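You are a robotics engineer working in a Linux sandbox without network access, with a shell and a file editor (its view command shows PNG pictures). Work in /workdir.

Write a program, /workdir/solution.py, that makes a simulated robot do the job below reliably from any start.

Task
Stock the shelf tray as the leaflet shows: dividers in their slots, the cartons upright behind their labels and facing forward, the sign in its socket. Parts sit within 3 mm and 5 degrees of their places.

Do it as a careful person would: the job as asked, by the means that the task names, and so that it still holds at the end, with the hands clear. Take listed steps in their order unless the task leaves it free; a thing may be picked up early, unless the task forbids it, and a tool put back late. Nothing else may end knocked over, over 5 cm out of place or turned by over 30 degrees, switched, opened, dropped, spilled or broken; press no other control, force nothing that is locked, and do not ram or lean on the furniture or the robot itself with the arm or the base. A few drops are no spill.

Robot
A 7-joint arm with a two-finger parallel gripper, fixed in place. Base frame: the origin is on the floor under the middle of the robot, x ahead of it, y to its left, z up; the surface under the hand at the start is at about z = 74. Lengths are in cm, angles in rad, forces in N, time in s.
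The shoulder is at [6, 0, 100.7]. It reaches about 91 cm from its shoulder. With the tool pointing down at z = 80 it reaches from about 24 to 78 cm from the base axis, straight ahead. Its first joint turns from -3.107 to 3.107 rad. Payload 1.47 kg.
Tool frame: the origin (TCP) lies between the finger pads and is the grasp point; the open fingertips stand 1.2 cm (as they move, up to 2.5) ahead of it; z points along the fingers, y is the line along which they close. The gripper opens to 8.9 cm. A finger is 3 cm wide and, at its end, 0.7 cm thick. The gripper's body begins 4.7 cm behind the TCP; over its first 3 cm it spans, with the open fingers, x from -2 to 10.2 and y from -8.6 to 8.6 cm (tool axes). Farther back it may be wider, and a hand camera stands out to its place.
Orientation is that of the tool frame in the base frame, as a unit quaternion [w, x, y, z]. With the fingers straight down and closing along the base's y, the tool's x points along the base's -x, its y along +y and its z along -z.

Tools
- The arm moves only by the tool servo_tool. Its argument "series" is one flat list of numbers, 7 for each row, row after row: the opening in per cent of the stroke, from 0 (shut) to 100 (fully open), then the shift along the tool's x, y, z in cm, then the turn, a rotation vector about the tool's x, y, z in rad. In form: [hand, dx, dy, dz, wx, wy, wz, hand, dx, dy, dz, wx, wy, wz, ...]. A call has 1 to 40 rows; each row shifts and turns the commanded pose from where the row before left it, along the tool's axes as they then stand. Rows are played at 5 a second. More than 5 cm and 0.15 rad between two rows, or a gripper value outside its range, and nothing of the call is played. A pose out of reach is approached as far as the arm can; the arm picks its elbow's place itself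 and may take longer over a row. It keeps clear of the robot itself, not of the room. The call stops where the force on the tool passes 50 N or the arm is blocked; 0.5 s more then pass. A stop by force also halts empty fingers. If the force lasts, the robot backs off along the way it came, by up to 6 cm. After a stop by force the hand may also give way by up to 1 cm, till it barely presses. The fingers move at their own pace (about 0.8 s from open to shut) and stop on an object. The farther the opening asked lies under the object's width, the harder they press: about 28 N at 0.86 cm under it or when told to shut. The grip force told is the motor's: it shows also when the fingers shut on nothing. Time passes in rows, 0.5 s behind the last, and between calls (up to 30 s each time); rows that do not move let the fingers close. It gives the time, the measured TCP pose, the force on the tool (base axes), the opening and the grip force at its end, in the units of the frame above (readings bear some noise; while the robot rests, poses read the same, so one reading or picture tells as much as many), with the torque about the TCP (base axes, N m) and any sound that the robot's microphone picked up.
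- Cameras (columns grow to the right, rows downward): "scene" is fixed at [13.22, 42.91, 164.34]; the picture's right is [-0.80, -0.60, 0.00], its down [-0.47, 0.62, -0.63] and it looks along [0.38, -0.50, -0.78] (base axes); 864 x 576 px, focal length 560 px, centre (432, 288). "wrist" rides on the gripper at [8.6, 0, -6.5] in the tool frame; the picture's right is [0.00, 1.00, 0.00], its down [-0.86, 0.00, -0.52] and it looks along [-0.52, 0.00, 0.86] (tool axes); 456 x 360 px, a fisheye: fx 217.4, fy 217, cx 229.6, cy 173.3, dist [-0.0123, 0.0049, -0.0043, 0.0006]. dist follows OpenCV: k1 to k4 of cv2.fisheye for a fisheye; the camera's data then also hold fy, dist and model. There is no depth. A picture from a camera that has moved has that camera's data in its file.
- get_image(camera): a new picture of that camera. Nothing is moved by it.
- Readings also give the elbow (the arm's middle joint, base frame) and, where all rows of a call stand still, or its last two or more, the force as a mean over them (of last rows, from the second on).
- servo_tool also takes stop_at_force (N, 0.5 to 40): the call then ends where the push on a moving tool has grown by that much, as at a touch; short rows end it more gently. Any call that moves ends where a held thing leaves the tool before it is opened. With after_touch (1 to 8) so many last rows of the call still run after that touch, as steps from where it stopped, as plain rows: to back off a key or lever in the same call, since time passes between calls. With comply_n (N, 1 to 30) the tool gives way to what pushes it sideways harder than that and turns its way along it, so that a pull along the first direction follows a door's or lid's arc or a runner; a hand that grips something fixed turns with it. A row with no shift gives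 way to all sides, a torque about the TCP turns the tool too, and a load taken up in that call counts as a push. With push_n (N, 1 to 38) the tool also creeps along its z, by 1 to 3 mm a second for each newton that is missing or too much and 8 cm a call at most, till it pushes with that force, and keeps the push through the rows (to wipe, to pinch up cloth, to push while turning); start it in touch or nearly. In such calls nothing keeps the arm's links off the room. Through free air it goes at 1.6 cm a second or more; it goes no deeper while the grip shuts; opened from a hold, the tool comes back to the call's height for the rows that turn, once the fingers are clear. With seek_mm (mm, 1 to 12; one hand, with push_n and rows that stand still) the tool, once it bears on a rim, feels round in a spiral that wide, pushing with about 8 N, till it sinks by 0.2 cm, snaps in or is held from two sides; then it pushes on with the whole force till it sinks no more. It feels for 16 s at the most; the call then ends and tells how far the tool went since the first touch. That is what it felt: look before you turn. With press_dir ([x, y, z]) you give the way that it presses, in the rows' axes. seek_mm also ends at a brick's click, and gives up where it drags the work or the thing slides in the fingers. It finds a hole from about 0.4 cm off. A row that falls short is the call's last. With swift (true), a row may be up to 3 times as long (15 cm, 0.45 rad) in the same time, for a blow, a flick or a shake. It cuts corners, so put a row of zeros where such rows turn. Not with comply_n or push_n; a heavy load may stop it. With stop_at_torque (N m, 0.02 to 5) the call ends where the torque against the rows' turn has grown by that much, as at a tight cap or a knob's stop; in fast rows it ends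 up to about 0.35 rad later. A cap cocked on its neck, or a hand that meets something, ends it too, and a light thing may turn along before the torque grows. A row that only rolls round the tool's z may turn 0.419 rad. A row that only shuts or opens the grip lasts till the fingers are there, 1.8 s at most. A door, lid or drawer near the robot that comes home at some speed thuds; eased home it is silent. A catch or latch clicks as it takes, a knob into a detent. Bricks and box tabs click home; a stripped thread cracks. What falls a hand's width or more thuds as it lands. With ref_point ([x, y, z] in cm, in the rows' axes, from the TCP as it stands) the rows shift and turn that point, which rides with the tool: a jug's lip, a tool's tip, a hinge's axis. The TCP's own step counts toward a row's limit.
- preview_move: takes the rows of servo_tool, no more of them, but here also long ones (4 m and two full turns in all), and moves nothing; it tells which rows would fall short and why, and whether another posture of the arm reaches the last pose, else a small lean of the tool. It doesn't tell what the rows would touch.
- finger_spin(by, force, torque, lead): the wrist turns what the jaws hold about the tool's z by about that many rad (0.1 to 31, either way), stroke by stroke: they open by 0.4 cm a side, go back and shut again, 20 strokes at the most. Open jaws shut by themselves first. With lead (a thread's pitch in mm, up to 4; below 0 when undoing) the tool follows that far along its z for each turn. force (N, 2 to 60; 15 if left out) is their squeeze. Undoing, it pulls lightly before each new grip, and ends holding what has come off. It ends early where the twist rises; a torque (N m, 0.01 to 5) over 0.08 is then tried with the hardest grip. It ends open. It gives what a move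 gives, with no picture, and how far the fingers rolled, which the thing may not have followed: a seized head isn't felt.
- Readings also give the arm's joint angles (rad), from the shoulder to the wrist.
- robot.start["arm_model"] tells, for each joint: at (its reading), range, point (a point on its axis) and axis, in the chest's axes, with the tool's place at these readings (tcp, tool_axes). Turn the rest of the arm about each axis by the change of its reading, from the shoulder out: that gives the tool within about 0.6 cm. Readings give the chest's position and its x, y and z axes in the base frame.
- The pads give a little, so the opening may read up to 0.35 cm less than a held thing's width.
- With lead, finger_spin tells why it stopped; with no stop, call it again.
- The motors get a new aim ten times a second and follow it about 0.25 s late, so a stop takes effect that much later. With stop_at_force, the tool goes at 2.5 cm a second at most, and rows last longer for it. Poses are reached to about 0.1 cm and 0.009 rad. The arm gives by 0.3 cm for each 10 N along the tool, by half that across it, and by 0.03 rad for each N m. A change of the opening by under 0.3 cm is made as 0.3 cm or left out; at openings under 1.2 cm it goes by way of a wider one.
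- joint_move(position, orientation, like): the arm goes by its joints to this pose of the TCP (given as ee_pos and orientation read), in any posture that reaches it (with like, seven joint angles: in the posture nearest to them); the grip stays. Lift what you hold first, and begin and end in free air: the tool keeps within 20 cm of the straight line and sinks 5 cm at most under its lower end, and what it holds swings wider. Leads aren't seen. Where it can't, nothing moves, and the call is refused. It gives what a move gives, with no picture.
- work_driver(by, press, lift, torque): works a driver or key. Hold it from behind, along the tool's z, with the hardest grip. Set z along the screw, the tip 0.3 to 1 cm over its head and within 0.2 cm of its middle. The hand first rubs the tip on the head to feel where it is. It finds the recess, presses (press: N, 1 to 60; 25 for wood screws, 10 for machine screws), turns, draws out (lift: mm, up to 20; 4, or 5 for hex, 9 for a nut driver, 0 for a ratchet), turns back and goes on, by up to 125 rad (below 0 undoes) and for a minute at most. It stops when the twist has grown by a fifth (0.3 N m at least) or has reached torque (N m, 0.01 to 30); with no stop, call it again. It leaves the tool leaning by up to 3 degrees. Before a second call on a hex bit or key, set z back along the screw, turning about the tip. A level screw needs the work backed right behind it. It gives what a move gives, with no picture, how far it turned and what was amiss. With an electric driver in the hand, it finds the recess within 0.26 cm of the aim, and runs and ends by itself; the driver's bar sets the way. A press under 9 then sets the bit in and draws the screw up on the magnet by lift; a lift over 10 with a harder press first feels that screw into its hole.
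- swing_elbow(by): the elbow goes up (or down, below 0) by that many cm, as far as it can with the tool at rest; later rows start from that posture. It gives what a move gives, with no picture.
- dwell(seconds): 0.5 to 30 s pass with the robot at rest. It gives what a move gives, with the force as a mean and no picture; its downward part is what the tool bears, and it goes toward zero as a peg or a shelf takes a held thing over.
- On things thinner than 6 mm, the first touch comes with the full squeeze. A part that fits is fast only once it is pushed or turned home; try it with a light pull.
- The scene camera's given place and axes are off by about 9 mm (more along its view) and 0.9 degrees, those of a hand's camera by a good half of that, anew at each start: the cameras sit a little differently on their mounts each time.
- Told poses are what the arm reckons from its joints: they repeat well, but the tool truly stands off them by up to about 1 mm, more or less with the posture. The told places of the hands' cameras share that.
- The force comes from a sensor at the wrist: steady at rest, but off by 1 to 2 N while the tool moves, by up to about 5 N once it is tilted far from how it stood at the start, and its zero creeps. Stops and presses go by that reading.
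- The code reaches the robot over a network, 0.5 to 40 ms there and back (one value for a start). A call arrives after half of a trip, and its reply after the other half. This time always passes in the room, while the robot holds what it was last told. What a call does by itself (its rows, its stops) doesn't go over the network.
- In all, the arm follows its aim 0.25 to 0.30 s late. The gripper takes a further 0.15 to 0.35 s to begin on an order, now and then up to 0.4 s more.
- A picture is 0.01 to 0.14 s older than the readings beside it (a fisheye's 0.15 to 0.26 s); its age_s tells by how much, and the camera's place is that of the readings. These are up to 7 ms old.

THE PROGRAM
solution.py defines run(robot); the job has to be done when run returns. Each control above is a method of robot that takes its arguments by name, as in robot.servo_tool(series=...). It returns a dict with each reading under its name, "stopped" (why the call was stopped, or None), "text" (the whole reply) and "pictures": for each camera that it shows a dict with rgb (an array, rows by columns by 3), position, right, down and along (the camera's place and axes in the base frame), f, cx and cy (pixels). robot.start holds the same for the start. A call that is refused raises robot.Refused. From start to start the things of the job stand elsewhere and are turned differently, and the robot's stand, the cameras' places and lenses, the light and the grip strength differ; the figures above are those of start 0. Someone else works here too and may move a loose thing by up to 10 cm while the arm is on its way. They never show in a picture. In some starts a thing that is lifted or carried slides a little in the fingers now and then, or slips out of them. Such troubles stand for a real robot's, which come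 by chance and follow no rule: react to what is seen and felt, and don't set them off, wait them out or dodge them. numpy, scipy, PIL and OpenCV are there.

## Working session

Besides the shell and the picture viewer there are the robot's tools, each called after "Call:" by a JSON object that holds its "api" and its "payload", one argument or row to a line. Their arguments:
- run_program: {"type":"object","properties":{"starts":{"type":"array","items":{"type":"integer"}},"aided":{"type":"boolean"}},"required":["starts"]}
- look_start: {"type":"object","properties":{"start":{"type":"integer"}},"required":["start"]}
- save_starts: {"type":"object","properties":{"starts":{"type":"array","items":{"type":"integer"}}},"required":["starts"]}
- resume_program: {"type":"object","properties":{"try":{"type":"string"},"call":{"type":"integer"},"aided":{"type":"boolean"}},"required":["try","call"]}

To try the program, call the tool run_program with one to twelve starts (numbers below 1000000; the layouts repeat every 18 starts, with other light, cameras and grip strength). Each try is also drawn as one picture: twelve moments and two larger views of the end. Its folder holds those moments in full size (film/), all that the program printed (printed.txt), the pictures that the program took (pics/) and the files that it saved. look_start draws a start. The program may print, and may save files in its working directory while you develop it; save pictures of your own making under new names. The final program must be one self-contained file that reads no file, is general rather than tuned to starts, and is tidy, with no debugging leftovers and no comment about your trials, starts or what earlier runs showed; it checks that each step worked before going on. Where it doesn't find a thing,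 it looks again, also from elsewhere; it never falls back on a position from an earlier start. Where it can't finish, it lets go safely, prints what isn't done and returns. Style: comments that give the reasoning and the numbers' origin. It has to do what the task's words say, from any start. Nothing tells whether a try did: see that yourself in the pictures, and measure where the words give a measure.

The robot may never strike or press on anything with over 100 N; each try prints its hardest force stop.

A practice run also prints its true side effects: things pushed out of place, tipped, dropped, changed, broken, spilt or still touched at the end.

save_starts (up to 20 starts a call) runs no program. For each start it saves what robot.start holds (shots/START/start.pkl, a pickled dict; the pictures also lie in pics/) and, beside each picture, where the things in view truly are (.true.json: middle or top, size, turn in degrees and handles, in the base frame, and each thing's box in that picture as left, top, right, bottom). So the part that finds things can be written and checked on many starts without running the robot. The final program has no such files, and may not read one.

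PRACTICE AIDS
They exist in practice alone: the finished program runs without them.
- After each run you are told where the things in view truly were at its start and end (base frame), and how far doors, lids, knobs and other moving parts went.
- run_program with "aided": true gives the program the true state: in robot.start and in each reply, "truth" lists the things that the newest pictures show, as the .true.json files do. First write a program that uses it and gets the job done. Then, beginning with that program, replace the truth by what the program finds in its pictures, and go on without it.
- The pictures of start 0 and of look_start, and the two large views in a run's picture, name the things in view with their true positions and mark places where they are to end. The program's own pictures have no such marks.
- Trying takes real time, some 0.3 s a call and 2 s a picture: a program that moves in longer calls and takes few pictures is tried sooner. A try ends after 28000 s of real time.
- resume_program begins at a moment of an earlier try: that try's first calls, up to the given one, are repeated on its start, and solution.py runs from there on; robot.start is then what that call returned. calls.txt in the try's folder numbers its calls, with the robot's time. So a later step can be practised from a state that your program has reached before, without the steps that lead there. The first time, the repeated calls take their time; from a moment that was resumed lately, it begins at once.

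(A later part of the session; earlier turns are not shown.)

View /workdir/pics/a.png

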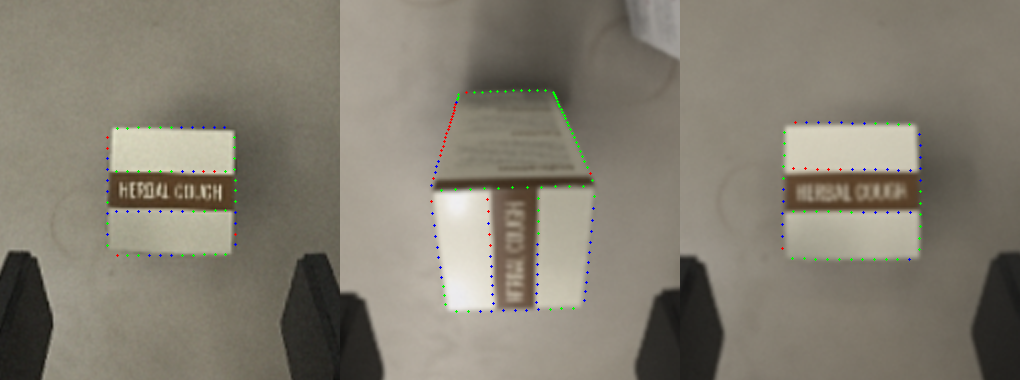

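```bash
cd /workdir && ls && wc -l src/*.py && cat build.sh
```

```text
__pycache__
build.sh
dev
lg.sh
pics
runs
shots
solution.py
src
src_v011
start0
sum.sh
truth_all.txt
  183 src/a_geometry.py
  265 src/b_models.py
  356 src/c_vision.py
  177 src/d_arm.py
  220 src/e_scene.py
  170 src/f_plan.py
  208 src/g_job.py
 1579 total
#!/bin/bash
# ./build.sh [extra dev files...]  -> solution.py
cd /workdir; cat src/[a-y]_*.py "$@" > solution.py; python -m py_compile solution.py
```

```bash
cd /workdir && cat src/a_geometry.py src/b_models.py
```

```text
"""Stock the shelf tray: dividers, then the four rows of cartons, then the sign.

All seeing is done with the hand camera. Every thing is modelled as a few boxes
with known edges and paint. Paint templates find the things, edge fits give
their poses, and the same boxes are used to keep the hand clear of them.
Lengths are in cm, angles in rad, forces in N; poses are 4x4 matrices.
"""
import functools
import itertools
from collections import namedtuple

import cv2
import numpy as np
from scipy.ndimage import gaussian_filter1d, maximum_filter
from scipy.optimize import least_squares
from scipy.spatial import ConvexHull
from scipy.spatial.transform import Rotation

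TABLE = 74.0  # height of the work surface, from the robot's description
DEG = np.pi / 180
inv = np.linalg.inv


# ---------------------------------------------------------------- geometry

def pose(x=0.0, y=0.0, z=0.0, yaw=0.0, pitch=0.0, roll=0.0):
    T = np.eye(4)
    T[:3, :3] = Rotation.from_euler("ZYX", [yaw, pitch, roll]).as_matrix()
    T[:3, 3] = x, y, z
    return T


def screw(step):
    """The pose for a shift (first three numbers) and a rotation vector."""
    T = np.eye(4)
    T[:3, :3] = cv2.Rodrigues(np.array(step[3:], float))[0]
    T[:3, 3] = step[:3]
    return T


def unscrew(T):
    return np.r_[T[:3, 3], Rotation.from_matrix(T[:3, :3]).as_rotvec()]


def apply(T, points):
    return np.asarray(points, float) @ T[:3, :3].T + T[:3, 3]


def raised(T, height):
    return pose(z=height) @ T


def backed(tool, distance):
    return tool @ pose(z=-distance)


def heading(T):
    return np.arctan2(T[1, 0], T[0, 0])


def wrap(angle):
    return (angle + np.pi) % (2 * np.pi) - np.pi


def apart(A, B):
    """Distance and angle between two poses."""
    step = unscrew(inv(A) @ B)
    return np.linalg.norm(step[:3]), np.linalg.norm(step[3:])


def hand_pose(x, y, z, yaw, tilt=0.0):
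    """Fingers down, camera toward `yaw`; a tilt swings the fingers to the camera's side."""
    return pose(x, y, z, yaw, roll=np.pi) @ pose(pitch=tilt)


def hand_yaw(tool):
    return np.arctan2(tool[0, 1], -tool[1, 1])


def lean(tool):
    """The fingers' angle from straight down."""
    return np.arccos(np.clip(-tool[2, 2], -1, 1))


def glide(A, B, step, sweep=0.0, ease=True):
    """Poses from A to B, `step` cm and 0.13 rad apart at most.

    `sweep` is the part of the turn that is made about the vertical, so that the
    wrist can be sent the long way round. Easing keeps corners from being cut.
    """
    rest = unscrew(inv(A) @ pose(yaw=-sweep) @ B)[3:]
    way = B[:3, 3] - A[:3, 3]
    rows = max(np.linalg.norm(way) / step, (abs(sweep) + np.linalg.norm(rest)) / 0.13)
    shares = np.linspace(0, 1, int(rows * (np.pi / 2 if ease else 1)) + 2)[1:]
    poses = []
    for s in (1 - np.cos(np.pi * shares)) / 2 if ease else shares:
        T = pose(yaw=s * sweep) @ A @ screw([0, 0, 0, *(s * rest)])
        T[:3, 3] = A[:3, 3] + s * way
        poses.append(T)
    return poses


def box(x0, x1, y0, y1, z0, z1):
    """A set of one box. Its five rows: middle, three axes, half sizes."""
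    lo, hi = np.array([x0, y0, z0], float), np.array([x1, y1, z1], float)
    return np.vstack([(lo + hi) / 2, np.eye(3), abs(hi - lo) / 2])[None]


def join(*box_sets):
    return np.concatenate([np.zeros((0, 5, 3)), *box_sets])


def carry_boxes(T, boxes):
    out = boxes.copy()
    out[:, :4] = boxes[:, :4] @ T[:3, :3].T
    out[:, 0] += T[:3, 3]
    return out


def line_frame(a, b):
    """The frame midway between two points whose x runs from the one to the other."""
    way = b - a
    return pose(*(a + b) / 2, np.arctan2(way[1], way[0]), -np.arctan2(way[2], np.hypot(*way[:2])))


def rod(a, b, radius):
    """A box round the line from a to b."""
    half = np.linalg.norm(b - a) / 2 + radius
    return carry_boxes(line_frame(a, b), box(-half, half, -radius, radius, -radius, radius))


def swept(boxes, poses):
    return join(*(carry_boxes(T, boxes) for T in poses))


def corners(boxes):
    signs = np.array(list(itertools.product((-1, 1), repeat=3)))
    return boxes[:, None, 0] + (signs * boxes[:, None, 4]) @ boxes[:, 1:4]


def lowest(boxes):
    return corners(boxes)[..., 2].min()


def gap(A, B, enough=3.0):
    """Least gap between two sets of boxes (below 0: overlap), up to `enough`.

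    By separating axes, which never overrates a gap.
    """
    reach_a, reach_b = (np.einsum("nij,ni->nj", abs(S[:, 1:4]), S[:, 4]) for S in (A, B))
    loose = abs(A[:, None, 0] - B[None, :, 0]) - reach_a[:, None] - reach_b[None]
    i, j = np.nonzero(loose.max(2) < enough)
    if len(i) == 0:
        return enough
    a, b = A[i], B[j]
    cross = np.cross(a[:, 1:4, None], b[:, None, 1:4]).reshape(-1, 9, 3)
    cross /= np.maximum(np.linalg.norm(cross, axis=2, keepdims=True), 1e-6)
    axes = np.concatenate([a[:, 1:4], b[:, 1:4], cross], 1)
    gaps = abs(axes @ (a[:, 0] - b[:, 0])[..., None])
    for s in (a, b):
        gaps -= abs(axes @ s[:, 1:4].transpose(0, 2, 1)) @ s[:, 4, :, None]
    gaps[np.linalg.norm(axes, axis=2) < 0.5] = -np.inf
    return min(enough, gaps.max(1).min())


def inside(points, boxes, grow):
    """Which points lie in one of the boxes, grown by so much?"""
    local = (points[None] - boxes[:, None, 0]) @ boxes[:, 1:4].transpose(0, 2, 1)
    return (abs(local) < boxes[:, None, 4] + grow).all(2).any(0)


def screened(points, eye, boxes, grow):
    """Which points do the boxes, grown by so much, hide from the eye?"""
    if len(boxes) == 0 or len(points) == 0:
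        return np.zeros(len(points), bool)
    axes, half = boxes[:, 1:4].transpose(0, 2, 1), boxes[:, None, 4] + grow
    start = (points[None] - boxes[:, None, 0]) @ axes
    way = (eye - points)[None] @ axes + 1e-9
    t0, t1 = (-half - start) / way, (half - start) / way
    enter, leave = np.minimum(t0, t1).max(2), np.maximum(t0, t1).min(2)
    return (np.maximum(enter, 0) < np.minimum(leave, 1)).any(0)


# ------------------------------------------------------------------ models
# Sizes were measured by fitting edges in close pictures. In a thing's own frame
# z is up from its underside, x points to its back and y to the customer's left.

# Paints as RGB ratios to the table's colour, which takes out light and colour cast.
WHITE, CREAM, HONEY = (1.55, 1.62, 1.78), (1.6, 1.66, 1.68), (1.5, 1.35, 0.8)
TEAL, PINK, MAROON = (0.65, 1.35, 1.62), (1.6, 1.1, 1.25), (1.0, 0.5, 0.68)
BROWN, YELLOW, DARK = (0.9, 0.78, 0.68), (1.4, 1.25, 0.45), (0.4, 0.45, 0.52)


def outline(*points):
    return [(points[i - 1], points[i]) for i in range(len(points))]


def box_edges(boxes):
    return [(c[i], c[j]) for c in corners(boxes)
            for i in range(8) for j in range(i) if i ^ j in (1, 2, 4)]


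def shades(ratio):
    """Brightness, red-green and yellow-blue; hue counts double, as glare spares it."""
    mix = np.array([[1 / 3, 2, 0], [1 / 3, -2, 1.5], [1 / 3, 0, -1.5]], np.float32)
    return ratio @ mix


def tints(ratio):
    """Hue against that of white card; it is the same in light and in shade."""
    tones, white = shades(ratio), shades(np.array(WHITE))
    return tones[..., 1:] / np.maximum(tones[..., :1], 0.1) - white[1:] / white[0]


class Paint:
    """What an upright thing shows from above; it looks the same again after `turn`.

    `patches` lists rectangles (x0, x1, y0, y1, colour) in the level plane at `height`.
    """

    def __init__(self, height, patches, turn=2 * np.pi):
        self.height, self.patches, self.turn = height, patches, turn
        spans = np.array([p[:4] for p in patches])
        self.radius = np.hypot(abs(spans[:, :2]).max(), abs(spans[:, 2:]).max()) + 1

    def template(self, x, y):
        """Colour and weight at these points. A rim of table counts half."""
        colour = np.ones(x.shape + (3,), np.float32)
        weight = np.zeros(x.shape, np.float32)
        for grow, share in ((0.8, 0.5), (0.0, 1.0)):
            for x0, x1, y0, y1, paint in self.patches:
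                within = (x > x0 - grow) & (x < x1 + grow) & (y > y0 - grow) & (y < y1 + grow)
                weight[within] = share
                if not grow:
                    colour[within] = paint
        return colour, weight


class Kind:
    """The model of one kind of thing.

    pinches: where to take it, as (frame between the pads, closing along its y;
        the thing's width there; a cost for how much worse than the best place it is).
    spines: its long edges, by which it is found when it has fallen over.
    tumbles: the turns that give its other ways to stand or lie. They make up `stands`,
        its poses over a spot of the table, with the upright one first.
    """

    def __init__(self, name, count, boxes, edges, paint=None, pinches=(), spines=(), tumbles=()):
        self.name, self.count, self.boxes, self.paint = name, count, boxes, paint
        self.pinches, self.spines = pinches, np.array(spines, float)
        self.size = np.ptp(corners(boxes).reshape(-1, 3), axis=0)
        self.middle = pose(z=self.size[2] / 2)
        turned = [T @ inv(self.middle) for T in (pose(), *tumbles)]
        self.stands = [raised(T, -lowest(carry_boxes(T, boxes))) for T in turned]
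        points, ways = [], []
        for a, b in np.array(edges, float):
            length = np.linalg.norm(b - a)
            n = int(np.clip(length / 0.4, 4, 24))
            margin = min(0.15, length / 4)  # corners are rounded off by blur
            along = margin + (np.arange(n) + 0.5) / n * (length - 2 * margin)
            points += [a + (b - a) * s / length for s in along]
            ways += [(b - a) / length] * n
        self.points, self.ways = np.array(points), np.array(ways)


class Carton(Kind):
    """A square box with print on its faces.

    `lid` is the coloured part of the lid (x0, x1, y0, y1) in half widths. `front` lists
    the patches on the front: y0, y1 in half widths, z0, z1 in heights, and the colour.
    """

    def __init__(self, name, width, height, card, colour, lid, front):
        w = width / 2
        boxes = box(-w, w, -w, w, 0, height)
        x0, x1, y0, y1 = w * np.array(lid)
        field = outline((x0, y0, height), (x0, y1, height), (x1, y1, height), (x1, y0, height))
        borders = [(a, b) for a, b in field if abs(np.add(a, b)[:2]).max() < 1.9 * w]
        # Shallower pinches fit between full rows; those off the middle are for when it lies.
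        pinches = [(pose(z=height - depth, yaw=yaw) @ pose(x), width, cost) for yaw in (0, np.pi / 2)
                   for x, depth, cost in ((0, 1.7, 0), (0, 1, 1), (0, 0.1, 2.5), (0.8, 4, 1), (-0.8, 4, 1))]
        super().__init__(name, 3, boxes, box_edges(boxes) + borders,
                         Paint(height, [(-w, w, -w, w, card), (x0, x1, y0, y1, colour)]), pinches,
                         [((w, w, 0), (w, w, height)), ((w, -w, 0), (w, w, 0))],
                         [pose(pitch=np.pi / 2) @ pose(yaw=k * np.pi / 2) for k in range(4)])
        across, up = np.linspace(-0.8, 0.8, 8) * w, np.linspace(0.33, height - 0.33, 20)
        faces = [(pose(yaw=k * np.pi / 2), [(-w, y, z) for y in across for z in up], (-1, 0, 0)) for k in range(4)]
        faces += [(pose(z=z), [(x, y, 0) for x in across for y in across], (0, 0, s)) for z, s in ((0, -1), (height, 1))]
        self.skin = np.concatenate([apply(T, points) for T, points, _ in faces])
        self.outward = np.concatenate([np.tile(T[:3, :3] @ way, (len(points), 1)) for T, points, way in faces])
        patches = [(box(-w, w, -w, w, height - 0.65, height - 0.1), colour),  # a band runs round the top
                   (box(x0, x1, y0, y1, height, height), colour)]
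        patches += [(box(-w, -w, a * w, b * w, c * height, d * height), ink) for a, b, c, d, ink in front]
        inks = np.tile(card, (len(self.skin), 1))
        for patch, ink in patches:
            inks[inside(self.skin, patch, 0.01)] = ink
        self.tints = tints(inks)


def divider_kind():
    """A plate of 16.4 x 1.2 x 6 with 2 cm cut off both upper corners."""
    cut = box(-1.414, 1.414, -0.6, 0.6, -1.414, 1.414)
    boxes = join(box(-8.2, 8.2, -0.6, 0.6, 0, 4), box(-6.2, 6.2, -0.6, 0.6, 0, 6),
                 *(carry_boxes(pose(x, 0, 4, pitch=np.pi / 4), cut) for x in (-6.2, 6.2)))
    shape = [(-8.2, 0), (8.2, 0), (8.2, 4), (6.2, 6), (-6.2, 6), (-8.2, 4)]
    edges = [((x, -0.6, z), (x, 0.6, z)) for x, z in shape]
    for y in (-0.6, 0.6):
        edges += outline(*((x, y, z) for x, z in shape))
    pinches = [(pose(x, 0, 6 - depth), 1.2, cost)
               for depth, cost in ((1.7, 0), (1.0, 0.6), (0.4, 2.0)) for x in (0, -2, 2, -4, 4)]
    # Lying flat it can only be taken edge to edge, with the fingertips just off the table,
    # and from there it can only be stood on one end.
    pinches += [(pose(0, y, 3, roll=np.pi / 2), 6.0, 0) for y in (-1.7, 1.7)]
    spines = [((-s * x, 0.6, z), (s * x, 0.6, z)) for x, z in ((8.2, 0), (6.2, 6)) for s in (-1, 1)]
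    tumbles = [pose(pitch=s * np.pi / 2) for s in (-1, 1)] + [pose(roll=s * np.pi / 2) for s in (-1, 1)]
    return Kind("divider", 5, boxes, edges, Paint(6, [(-7.2, 7.2, -0.6, 0.6, WHITE)], np.pi),
                pinches, spines, tumbles)


def sign_kind():
    """Foot, post and plate; it is printed alike on both sides."""
    boxes = join(box(-1.8, 1.8, -2.4, 2.4, 0, 2), box(-0.4, 0.4, -0.8, 0.8, 2, 12.1),
                 box(-0.2, 0.2, -5, 5, 12.1, 16.5))
    pinches = [(pose(z=14.6, yaw=np.pi / 2), 0.4, 0), (pose(z=6.5, yaw=np.pi / 2), 0.8, 1.5)]
    pinches += [(pose(x, 0, 6.5), 1.6, 1.5 + abs(x)) for x in (-1.2, -0.6, 0, 0.6, 1.2)]  # for when it lies
    spines = [((0, -5, z), (0, 5, z)) for z in (12.1, 16.5)] + outline((0, 0, 2), (0, 0, 12.1))
    tumbles = [pose(pitch=s * 96.3 * DEG) for s in (-1, 1)] + [pose(roll=s * 77.9 * DEG) for s in (-1, 1)]
    return Kind("sign", 1, boxes, box_edges(boxes), Paint(16.5, [(-0.25, 0.25, -5, 5, YELLOW)], np.pi),
                pinches, spines, tumbles)


FLOOR = 0.6                            # top of the tray's floor
SLOTS = (12.8, 6.4, 0.0, -6.4, -12.8)  # y of the five slots, each 1.28 wide
ROWS = (9.6, 3.2, -3.2, -9.6)          # y of the rows between them
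SOCKET = 10.85                         # x of the socket's middle; it is 3.68 x 4.86


def tray_kind():
    boxes, edges, paint = [box(-8.3, 8.3, -14.6, 14.6, 0, FLOOR)], [], []
    cuts = [14.6, *(y + side for y in SLOTS for side in (0.64, -0.64)), -14.6]
    for s in (-1, 1):  # front and back wall, with the dark blocks that form the slots
        boxes.append(box(s * 8.32, s * 8.67, -14.6, 14.6, 0, 3.16))
        for y1, y0 in zip(cuts[::2], cuts[1::2]):
            boxes.append(box(s * 7.5, s * 8.32, y0, y1, FLOOR, 3.0))
            paint.append((s * 7.9 - 0.5, s * 7.9 + 0.5, y0, y1, DARK))
            edges += outline((s * 7.5, y0, FLOOR), (s * 7.5, y1, FLOOR),
                             (s * 7.5, y1, 3.0), (s * 7.5, y0, 3.0))
            edges += [((s * 8.32, y, FLOOR), (s * 8.32, y, 3.0)) for y in (y0, y1)]
            edges.append(((s * 8.32, y0 + 0.2, 3.16), (s * 8.32, y1 - 0.2, 3.16)))
    ramp = pose(-10.95, 0, 1.09, pitch=-42 * DEG)  # carries the labels, 3.09 high
    boxes.append(carry_boxes(ramp, box(-0.3, 3.09, -14.6, 14.6, -0.7, 0)))
    for y, colour in zip(ROWS, (TEAL, PINK, YELLOW, MAROON)):
        label = [(0, y - 2.91, 0), (0, y + 2.91, 0), (3.09, y + 2.91, 0), (3.09, y - 2.91, 0)]
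        edges += outline(*apply(ramp, label))
        edges.append(apply(ramp, [(1.45, y - 2.6, 0), (1.45, y + 2.6, 0)]))
        paint += [(-9.9, -8.7, y - 2.9, y + 2.9, colour), (-10.8, -9.9, y - 2.7, y + 2.7, WHITE)]
    x0, x1, y = SOCKET - 1.84, SOCKET + 1.84, 2.43
    boxes += [box(x0 - 0.3, x0, -y, y, 0, 2.2), box(x1, x1 + 0.3, -y, y, 0, 2.2),
              box(x0 - 0.3, x1 + 0.3, y, y + 0.3, 0, 2.2), box(x0 - 0.3, x1 + 0.3, -y, -y - 0.3, 0, 2.2)]
    for rim, z in ((0, FLOOR), (0.3, 2.38)):
        edges += outline((x0 - rim, -y - rim, z), (x1 + rim, -y - rim, z),
                         (x1 + rim, y + rim, z), (x0 - rim, y + rim, z))[:3 if rim else 4]
    return Kind("tray", 1, join(*boxes), edges, Paint(2.8, paint))


BOARD = pose(z=0.5, pitch=30 * DEG)  # the leaflet's face, 42 x 30, leans back from its foot


def leaflet_kind():
    """Only an obstacle: the board and the sheet that it stands on."""
    boxes = join(carry_boxes(BOARD, box(0, 0.5, -21, 21, 0, 30)), box(0.5, 19.5, -21, 21, 0, 0.5))
    edges = outline(*apply(BOARD, [(0, -21, 0), (0, 21, 0), (0, 21, 30), (0, -21, 30)]))
    return Kind("leaflet", 1, boxes, edges)


TRAY, LEAFLET, DIVIDER, SIGN = tray_kind(), leaflet_kind(), divider_kind(), sign_kind()
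CARTONS = (  # in the order of the labels and of the leaflet's steps
    Carton("multivitamin carton", 4.5, 11.0, WHITE, TEAL, (-0.23, 1, -1, 1),
           [(-1, 1, 0.64, 1, TEAL), (-1, 1, 0, 0.1, TEAL)]),
    Carton("ascorbic acid carton", 4.4, 11.4, WHITE, PINK, (-0.23, 1, -1, 1),
           [(-1, 1, 0.64, 1, PINK), (-1, 1, 0, 0.1, PINK)]),
    Carton("cough syrup carton", 4.7, 10.7, CREAM, BROWN, (-0.31, 0.31, -1, 1),
           [(-1, 1, 0.89, 1, BROWN), (-1, 1, 0.41, 0.82, HONEY)]),
    Carton("allergy syrup carton", 4.6, 10.7, WHITE, MAROON, (-1, 1, 0.39, 1),
           [(0.39, 1, 0, 1, MAROON)]))
PARTS = (DIVIDER, *CARTONS, SIGN)


def places(kind):
    """Where the leaflet wants the parts of a kind, in the tray's frame."""
    if kind is DIVIDER:
        return [pose(0, y, FLOOR) for y in SLOTS]
    if kind is SIGN:
        return [pose(SOCKET, 0, FLOOR)]
    # A row is 15 long and holds three; the widest cartons keep 0.22 off its ends. The ends
    # come first: they can be taken by any faces, the middle one only by its sides.
    end = min(5.0, 7.5 - kind.size[0] / 2 - 0.22)
    return [pose(x, ROWS[CARTONS.index(kind)], FLOOR) for x in (end, -end, 0)]


def alike(kind, T):
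    """The poses that look the same as T."""
    return [T] if kind in CARTONS else [T, T @ pose(yaw=np.pi)]


def fingertip(opening):
    """How far the tips stand ahead of the TCP: they swing on 5.5 cm links."""
    return np.sqrt(5.5 ** 2 - (opening / 2 - 0.9) ** 2) - 3.0


def hand_boxes(opening, camera=True):
    """Fingers, linkage, body, wrist and camera in the tool frame."""
    tip, half = fingertip(opening), opening / 2
    steps = ((0, 1.8, 0.7), (1.8, 3.9, 1.2), (3.9, 5.0, 1.8), (5.0, 5.8, 2.5),
             (5.8, 6.8, 3.3), (6.8, 12, 4.3))  # (from, to) behind the tip, thickness
    boxes = [box(-1.5, 1.5, s * half, s * (half + thick), tip - far, tip - near)
             for near, far, thick in steps for s in (-1, 1)]
    boxes += [box(-2, 2, -5, 5, -7.7, -4.7), box(-3.5, 3.5, -5, 5, -11, -7.7),
              box(-5, 5, -5, 5, -25, -11)]
    if camera:
        boxes += [box(6.3, 10.2, -2, 2, -9.5, -4.7), box(2, 9, -1, 1, -14, -8)]
    return join(*boxes)


class Thing:
    def __init__(self, kind, T):
        self.kind, self.T = kind, T
        self.faced = kind not in CARTONS  # whether its front has been told from its other sides
        self.home = None                  # its place in the tray, once it has been put there

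    @property
    def boxes(self):
        return carry_boxes(self.T, self.kind.boxes)

    @property
    def xy(self):
        return (self.T @ self.kind.middle)[:2, 3]

    @property
    def upright(self):
        return self.T[2, 2] > np.cos(1 * DEG)


def boxes_of(things, *but):
    return join(*(t.boxes for t in things if t and t not in but))
```

```bash
cd /workdir && cat src/d_arm.py src/g_job.py
```

```text
# --------------------------------------------------------------------- arm

class Trouble(Exception):
    """Things are not as they were thought to be; the table must be looked over anew."""


def tool_pose(reply):
    T = pose(*reply["ee_pos"])
    T[:3, :3] = Rotation.from_quat(np.roll(reply["orientation"], -1)).as_matrix()
    return T


class Joints:
    """The arm's geometry, to know beforehand what it reaches."""

    def __init__(self, start):
        model, chest = start["arm_model"], pose(*start["chest position"])
        chest[:3, :3] = np.transpose(start["chest axes"])
        tool = pose(*model["tcp"])
        tool[:3, :3] = np.transpose(model["tool_axes"])
        self.at, self.tool = np.array(model["at"]), chest @ tool
        self.points = apply(chest, model["point"])
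        self.axes = np.array(model["axis"]) @ chest[:3, :3].T
        self.axes /= np.linalg.norm(self.axes, axis=1, keepdims=True)
        self.low, self.high = np.transpose(model["range"]) + [[0.2], [-0.2]]
        self.low[3] = 0.65  # with a straighter elbow the arm follows badly

    def forward(self, angles):
        T, points, axes = np.eye(4), [], []
        for point, axis, turn in zip(self.points, self.axes, angles - self.at):
            points.append(apply(T, point))
            axes.append(T[:3, :3] @ axis)
            joint = screw([0, 0, 0, *(axis * turn)])
            joint[:3, 3] = point - joint[:3, :3] @ point
            T = T @ joint
        return T @ self.tool, np.array(points), np.array(axes)

    def bearing(self, T):
        """Direction and distance of a pose from the first joint's axis."""
        x, y = T[:2, 3] - self.points[0, :2]
        return np.arctan2(y, x), np.hypot(x, y)

    def solve(self, T):
        """Joint angles for a tool pose with the elbow up, or None."""
        azimuth = self.bearing(T)[0]
        angles = np.array([azimuth, 0.3, 0, 1.5, 0, 1.2, wrap(azimuth - hand_yaw(T))])
        for _ in range(20):
            now, points, axes = self.forward(angles)
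            turn = cv2.Rodrigues(T[:3, :3] @ now[:3, :3].T)[0].ravel()
            miss = np.r_[T[:3, 3] - now[:3, 3], 30 * turn]
            if np.linalg.norm(miss) < 0.1:
                angles[6] = wrap(angles[6])
                return angles if ((angles > self.low) & (angles < self.high)).all() else None
            slope = np.c_[np.cross(axes, now[:3, 3] - points), 30 * axes]
            slope[2] = 0  # the upper arm stays unrolled
            step = np.linalg.solve(slope @ slope.T + np.eye(7), slope @ miss)
            angles += step / max(1, abs(step).max() / 0.6)
        return None

    def links(self, angles):
        """Boxes round the forearm and the wrist."""
        tool, points, _ = self.forward(angles)
        return join(rod(points[3], points[5], 5.5), rod(points[5], apply(tool, (0, 0, -25)), 5))


class Arm:
    """Moves the tool. Rows add to the pose last commanded, so that is kept as `aim`."""

    STROKE = 8.9

    def __init__(self, robot):
        self.robot, self.joints = robot, Joints(robot.start)
        self.note(robot.start)
        self.aim, self.asked = self.tool, self.STROKE

    def note(self, reply):
        self.tool, self.opening = tool_pose(reply), reply["grip_width"]
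        self.angles, self.elbow = np.array(reply["joint angles"]), reply["elbow"]
        self.wrench = np.array([reply["ft_force"], np.multiply(reply["ft_torque"], 100)])  # N and N cm
        return reply

    def play(self, poses, **options):
        """Go through these poses, one per row; gives the reason for a stop, if any."""
        for first in range(0, len(poses), 40):
            series = []
            for T in poses[first:first + 40]:
                series += [100 * (self.asked / self.STROKE), *unscrew(inv(self.aim) @ T)]
                self.aim = T
            stopped = self.note(self.robot.servo_tool(series=[float(v) for v in series], **options))["stopped"]
            shift, turn = apart(self.aim, self.tool)
            if stopped or shift > 0.8 or turn > 0.05:
                self.aim = self.tool
                return stopped or "fell short"
        return None

    def follow(self, poses):
        stopped = self.play(poses)
        if stopped:
            raise Trouble(f"the arm stopped: {stopped}")

    def steer(self, target, within, point=(0, 0, 0)):
        """Come to a near pose, so that `point` (tool frame) is `within` so much of its plumb line.

        The joints stick until the aim is about 1 mm ahead, so what is missing is added to it.
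        """
        self.follow(glide(self.aim, target, 1.5))
        for _ in range(4):
            miss = (apply(target, point) - apply(self.tool, point)) * (1, 1, 0)
            turn = unscrew(inv(self.tool) @ target)[3:]
            turn *= np.linalg.norm(turn) > 0.6 * DEG
            if np.linalg.norm(miss) < within and not turn.any():
                break
            about = pose(*point)
            self.aim = pose(*(-0.6 * miss)) @ target @ about @ screw([0, 0, 0, *(-0.6 * turn)]) @ inv(about)
            self.follow([target])

    def feel(self, target, force=5):
        """Go to the target unless something is touched first; gives the way that is left.

        A stop acts 0.25 s late and the arm gives 0.3 cm per 10 N, so at 1 to 1.7 cm/s
        a touch ends 8 to 14 N over the force asked for.
        """
        step = np.clip(apart(self.aim, target)[0] / 38, 0.2, 0.34)
        stopped = self.play(glide(self.aim, target, step, ease=False), stop_at_force=force)
        return np.linalg.norm(target[:3, 3] - self.tool[:3, 3]) if stopped else 0.0

    def probe(self):
        """Press lightly on what was touched and rise off it; gives the force and torque that it pushed back with."""
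        touch = self.aim
        self.follow([raised(touch, -0.3)] * 3)
        pressed = self.wrench
        self.follow([raised(touch, 0.7)] * 3)
        return pressed - self.wrench

    def back_off(self, distance):
        self.follow(glide(self.aim, backed(self.aim, distance), 2))

    def grip(self, opening):
        self.asked = float(np.clip(opening, 0, self.STROKE))
        self.play([self.aim])

    def picture(self):
        # A picture is up to 0.26 s older than the readings, so the arm rests first.
        self.note(self.robot.dwell(seconds=0.5))
        return self.robot.get_image(camera="wrist")["pictures"]["wrist"]

    def posture(self, T, obstacles):
        """The joint angles for the tool at T, if it is in reach with the arm clear of the obstacles."""
        angles = self.joints.solve(T)
        return angles if angles is not None and gap(self.joints.links(angles), obstacles) > 1 else None

    def travel(self, target, obstacles, load=join(), margin=1.5):
        """Up, across at the least height that is clear, and down to the target."""
        angles = self.joints.solve(target)
        if angles is None:
            raise Trouble("a pose is out of reach")
        # The last joint can't turn all the way round, which decides the way to turn.
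        sweep = self.joints.bearing(target)[0] - self.joints.bearing(self.aim)[0] - angles[6] + self.angles[6]
        sweep += wrap(hand_yaw(target) - hand_yaw(self.aim) - sweep)
        boxes, start = join(hand_boxes(self.asked if len(load) == 0 else self.opening), load), self.aim
        for lift, bow in itertools.product((0, 2, 4, 6, 9, 12, 15, 19), (0, 8, 16)):
            height = max(start[2, 3], target[2, 3]) + lift
            first, last = (raised(T, height - T[2, 3]) for T in (start, target))
            across = glide(first, last, 4 - bow / 8, sweep)
            length = np.linalg.norm(last[:2, 3] - first[:2, 3]) + 1e-6
            for T in across:  # bowed toward the robot, the way leads round the leaflet
                T[0, 3] -= min(bow, length / 2) * np.sin(np.pi * np.linalg.norm(T[:2, 3] - first[:2, 3]) / length)
            if gap(swept(boxes, [first, *across]), obstacles, margin) >= margin:
                break
        else:
            raise Trouble("no way is free")
        up, down = (glide(a, b, 2.5) if apart(a, b)[0] > 0.01 else [] for a, b in ((start, first), (last, target)))
        self.follow(up + across + down)
        if self.elbow[2] < self.joints.forward(angles)[1][3, 2] - 1.5:  # rows let it drift to the side
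            self.note(self.robot.swing_elbow(by=25))


# --------------------------------------------------------------------- job

Hold = namedtuple("Hold", "thing grasp T origin")  # T: the thing in the tool frame; origin: where it stood
RIMS = {DIVIDER: 2.6, SIGN: 1.8}  # how high the slots' and the socket's rims stand over the floor


class Job:
    def __init__(self, robot):
        self.arm = Arm(robot)
        self.scene = Scene(self.arm)
        self.planner = Planner(self.scene)
        self.hold = None

    def goals(self, kind):
        return [self.scene.tray.T @ P for P in places(kind)]

    def review(self, thing, within):
        """Note whether a thing sits in one of its places; the task allows 3 mm and 5 degrees."""
        thing.home = None
        for number, goal in enumerate(self.goals(thing.kind)):
            for G in alike(thing.kind, goal):
                shift, turn = apart(thing.T, G)
                if shift < within and turn < 3.5 * DEG and thing.faced:
                    thing.home = number

    def open_places(self, kind):
        taken = {t.home for t in self.scene.parts if t.kind is kind}
        return [n for n in range(kind.count) if n not in taken]

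    def is_holding(self):
        """The pads give by up to 0.35 cm; without the thing they close by 0.9, or shut."""
        hold = self.hold
        if hold:
            hold.thing.T = self.arm.tool @ hold.T
            if abs(self.arm.opening - hold.grasp.width) > min(0.45, 0.75 * hold.grasp.width):
                self.scene.lose(hold.thing, hold.thing.xy)
                self.hold = None
        return self.hold is not None

    def take(self, move):
        """Look at the thing from just over it, go in, and grip; False if it needs a new plan."""
        arm, scene, thing, grasp = self.arm, self.scene, move.thing, move.grasp
        planned = thing.T
        arm.grip(move.opening)
        arm.travel(backed(thing.T @ grasp.T, grasp.standoff), scene.boxes())
        view = scene.look()
        if not scene.confirm(thing, [view]):
            raise Trouble(f"the {thing.kind.name} is not where it was")
        scene.check_round(view, thing.xy, thing)
        shift, turn = apart(planned, thing.T)
        if shift > 0.4 or turn > 4 * DEG:
            return False
        pick = thing.T @ grasp.T
        arm.steer(backed(pick, grasp.standoff - 2), min(0.15, (move.opening - grasp.width) / 6))
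        if arm.feel(pick) > 0.3:
            arm.back_off(grasp.standoff)
            raise Trouble(f"the fingers met something on their way to the {thing.kind.name}")
        arm.grip(grasp.width - 0.9)  # from 0.86 under the width on they press with full force
        # The pads centre it and turn it square to themselves.
        held = screw(unscrew(inv(arm.tool) @ pick) * (1, 0, 1, 0, 1, 0)) @ inv(grasp.T)
        self.hold = Hold(thing, grasp, held, thing.T)
        if not self.is_holding():
            arm.grip(move.opening)
            arm.back_off(grasp.standoff)
            raise Trouble(f"the {thing.kind.name} is not between the fingers")
        return True

    def lower(self, goal):
        """Let the held thing down until it stands; where a rim catches it, move it off the rim."""
        arm, hold = self.arm, self.hold
        foot, target = hold.T[:3, 3], goal @ inv(hold.T)
        rim = RIMS.get(hold.thing.kind, 0)

        def height():
            return arm.tool[2, 3] - target[2, 3]

        arm.steer(raised(target, height()), 0.1, foot)
        touched = arm.feel(raised(target, rim + 0.8))
        for _ in range(7):
            if not touched:  # the joints' play shows anew after each long way
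                arm.steer(raised(target, height()), 0.05, foot)
                arm.feel(raised(target, -0.5))
            if not self.is_holding():
                raise Trouble(f"the {hold.thing.kind.name} slipped out")
            # If it has slid down in the fingers, it meets the floor early.
            if height() < 1.2 or self.stands_at(goal):
                return
            force, torque = arm.probe()
            touched = False
            target = pose(*0.15 * self.way_off(force, torque, goal)) @ target
        raise Trouble(f"the {hold.thing.kind.name} does not go down to its place")

    def stands_at(self, goal):
        """Does the held thing look more like standing at the goal than like hanging where it should?"""
        thing, view = self.hold.thing, self.scene.look()
        fits = [fit_edges(thing.kind, on_table(Thing(thing.kind, T)), 3, [view], self.scene.boxes(thing))
                for T in (goal, thing.T)]
        (seen, standing), (_, hanging) = fits
        return standing > max(0.5, hanging + 0.1) and apart(seen, goal)[0] < 0.5

    def way_off(self, force, torque, goal):
        """The level direction that takes the held thing off what pushes it so."""
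        if np.hypot(*force[:2]) > 0.4 * force[2]:  # a chamfer shows the way
            way = force[:2]
        else:  # the torque tells where under its foot the push acts
            foot = (self.arm.tool @ self.hold.T)[:3, 3] - self.arm.tool[:3, 3]
            way = -np.cross((0, 0, 1), torque - np.cross(foot, force))[:2]
        return np.r_[way / (np.linalg.norm(way) + 1e-9), 0]

    def put(self, goal):
        """Carry the held thing over the goal, set it down and look how it stands."""
        arm, scene, hold = self.arm, self.scene, self.hold
        thing = hold.thing
        obstacles = join(scene.boxes(thing), GROUND)
        # On the way it may slide down in the fingers by a centimetre or two.
        hover = next(raised(goal, h) for h in np.arange(5.0, 40)
                     if gap(carry_boxes(raised(goal, h), thing.kind.boxes), obstacles) >= 2.5)
        arm.travel(hover @ inv(hold.T), obstacles, carry_boxes(hold.T, thing.kind.boxes), 2.4)
        view = scene.look()
        if not self.is_holding():
            raise Trouble(f"the {thing.kind.name} slipped out")
        scene.check_round(view, goal[:2, 3], thing)
        if scene.in_tray(goal[:2, 3]):
            scene.check(scene.tray, view, 150, 0.5)
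        self.lower(goal)
        thing.T = goal
        self.let_go()
        if not scene.confirm(thing, [scene.look()]):
            raise Trouble(f"the {thing.kind.name} does not stand where it was put")
        self.review(thing, 0.22)

    def let_go(self):
        hold, self.hold = self.hold, None
        opening, _ = widest(self.arm.tool, hold.grasp.width, self.scene.boxes(hold.thing))
        self.arm.grip(max(opening, 1.6))  # under 1.2 the fingers would open wider first
        self.arm.back_off(hold.grasp.standoff + 1)

    def free_hand(self):
        """After a trouble, set down what is still held: where it came from, or on a free spot."""
        for attempt in range(3):
            if self.is_holding():
                back = attempt == 0 and not self.scene.in_tray(self.hold.origin[:2, 3])
                goal = self.planner.refuge(self.hold, [self.hold.origin] * back)
                try:
                    if goal is not None:
                        self.put(goal)
                except Trouble as trouble:
                    print(trouble)
        if self.is_holding():  # at least it is not dropped
            self.arm.feel(raised(self.arm.aim, TABLE - self.arm.aim[2, 3]))
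            if self.is_holding():
                self.let_go()

    def step(self, kind):
        """Make the next move toward having this kind of part in its places."""
        loose, numbers = [t for t in self.scene.parts if t.home is None], self.open_places(kind)
        things = [t for t in loose if t.kind is kind]
        if not things:
            raise Trouble(f"a {kind.name} was not found")
        if kind in CARTONS and len(numbers) > 1:
            numbers = [n for n in numbers if n < 2]
        goals = [A for n in numbers for A in alike(kind, self.goals(kind)[n])]
        fallen = (self.planner.set_up(t) for t in loose if not t.upright)
        move = next(filter(None, fallen), None) or self.planner.next_move(things, goals, loose)
        if move is None:
            raise Trouble(f"no way was found to place a {kind.name}")
        if not move.thing.faced and self.scene.in_tray(move.goal[:2, 3]):
            self.scene.find_front(move.thing)
            if not move.thing.faced:
                raise Trouble(f"the front of a {kind.name} was not seen")
        elif self.take(move):
            self.put(move.goal)

    def do(self):
        """Work in the leaflet's order. After any trouble, and at the end, the table is looked over."""
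        troubles, known, checked = dict.fromkeys(PARTS, 0), False, False
        for _ in range(90):  # 18 moves if all goes well
            kind = next((k for k in PARTS if self.open_places(k) and troubles[k] < 6), None)
            try:
                if not known or not (kind or checked):
                    self.scene.survey()
                    known = checked = True
                    for thing in self.scene.parts:
                        self.review(thing, 0.27)
                elif kind:
                    checked = False
                    self.step(kind)
                else:
                    return
            except Trouble as trouble:
                print(trouble)
                known = False
                troubles[kind or SIGN] += 1
                self.free_hand()
                if sum(troubles.values()) > 16:
                    return


def run(robot):
    job = Job(robot)
    try:
        job.do()
        job.arm.follow(glide(job.arm.aim, raised(job.arm.aim, max(0, HIGH - job.arm.aim[2, 3])), 2))
    except (Trouble, robot.Refused) as trouble:
        print(trouble)
    for kind in PARTS:
        if job.open_places(kind):
            print(f"Not done: {len(job.open_places(kind))} x {kind.name} not in place.")
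```

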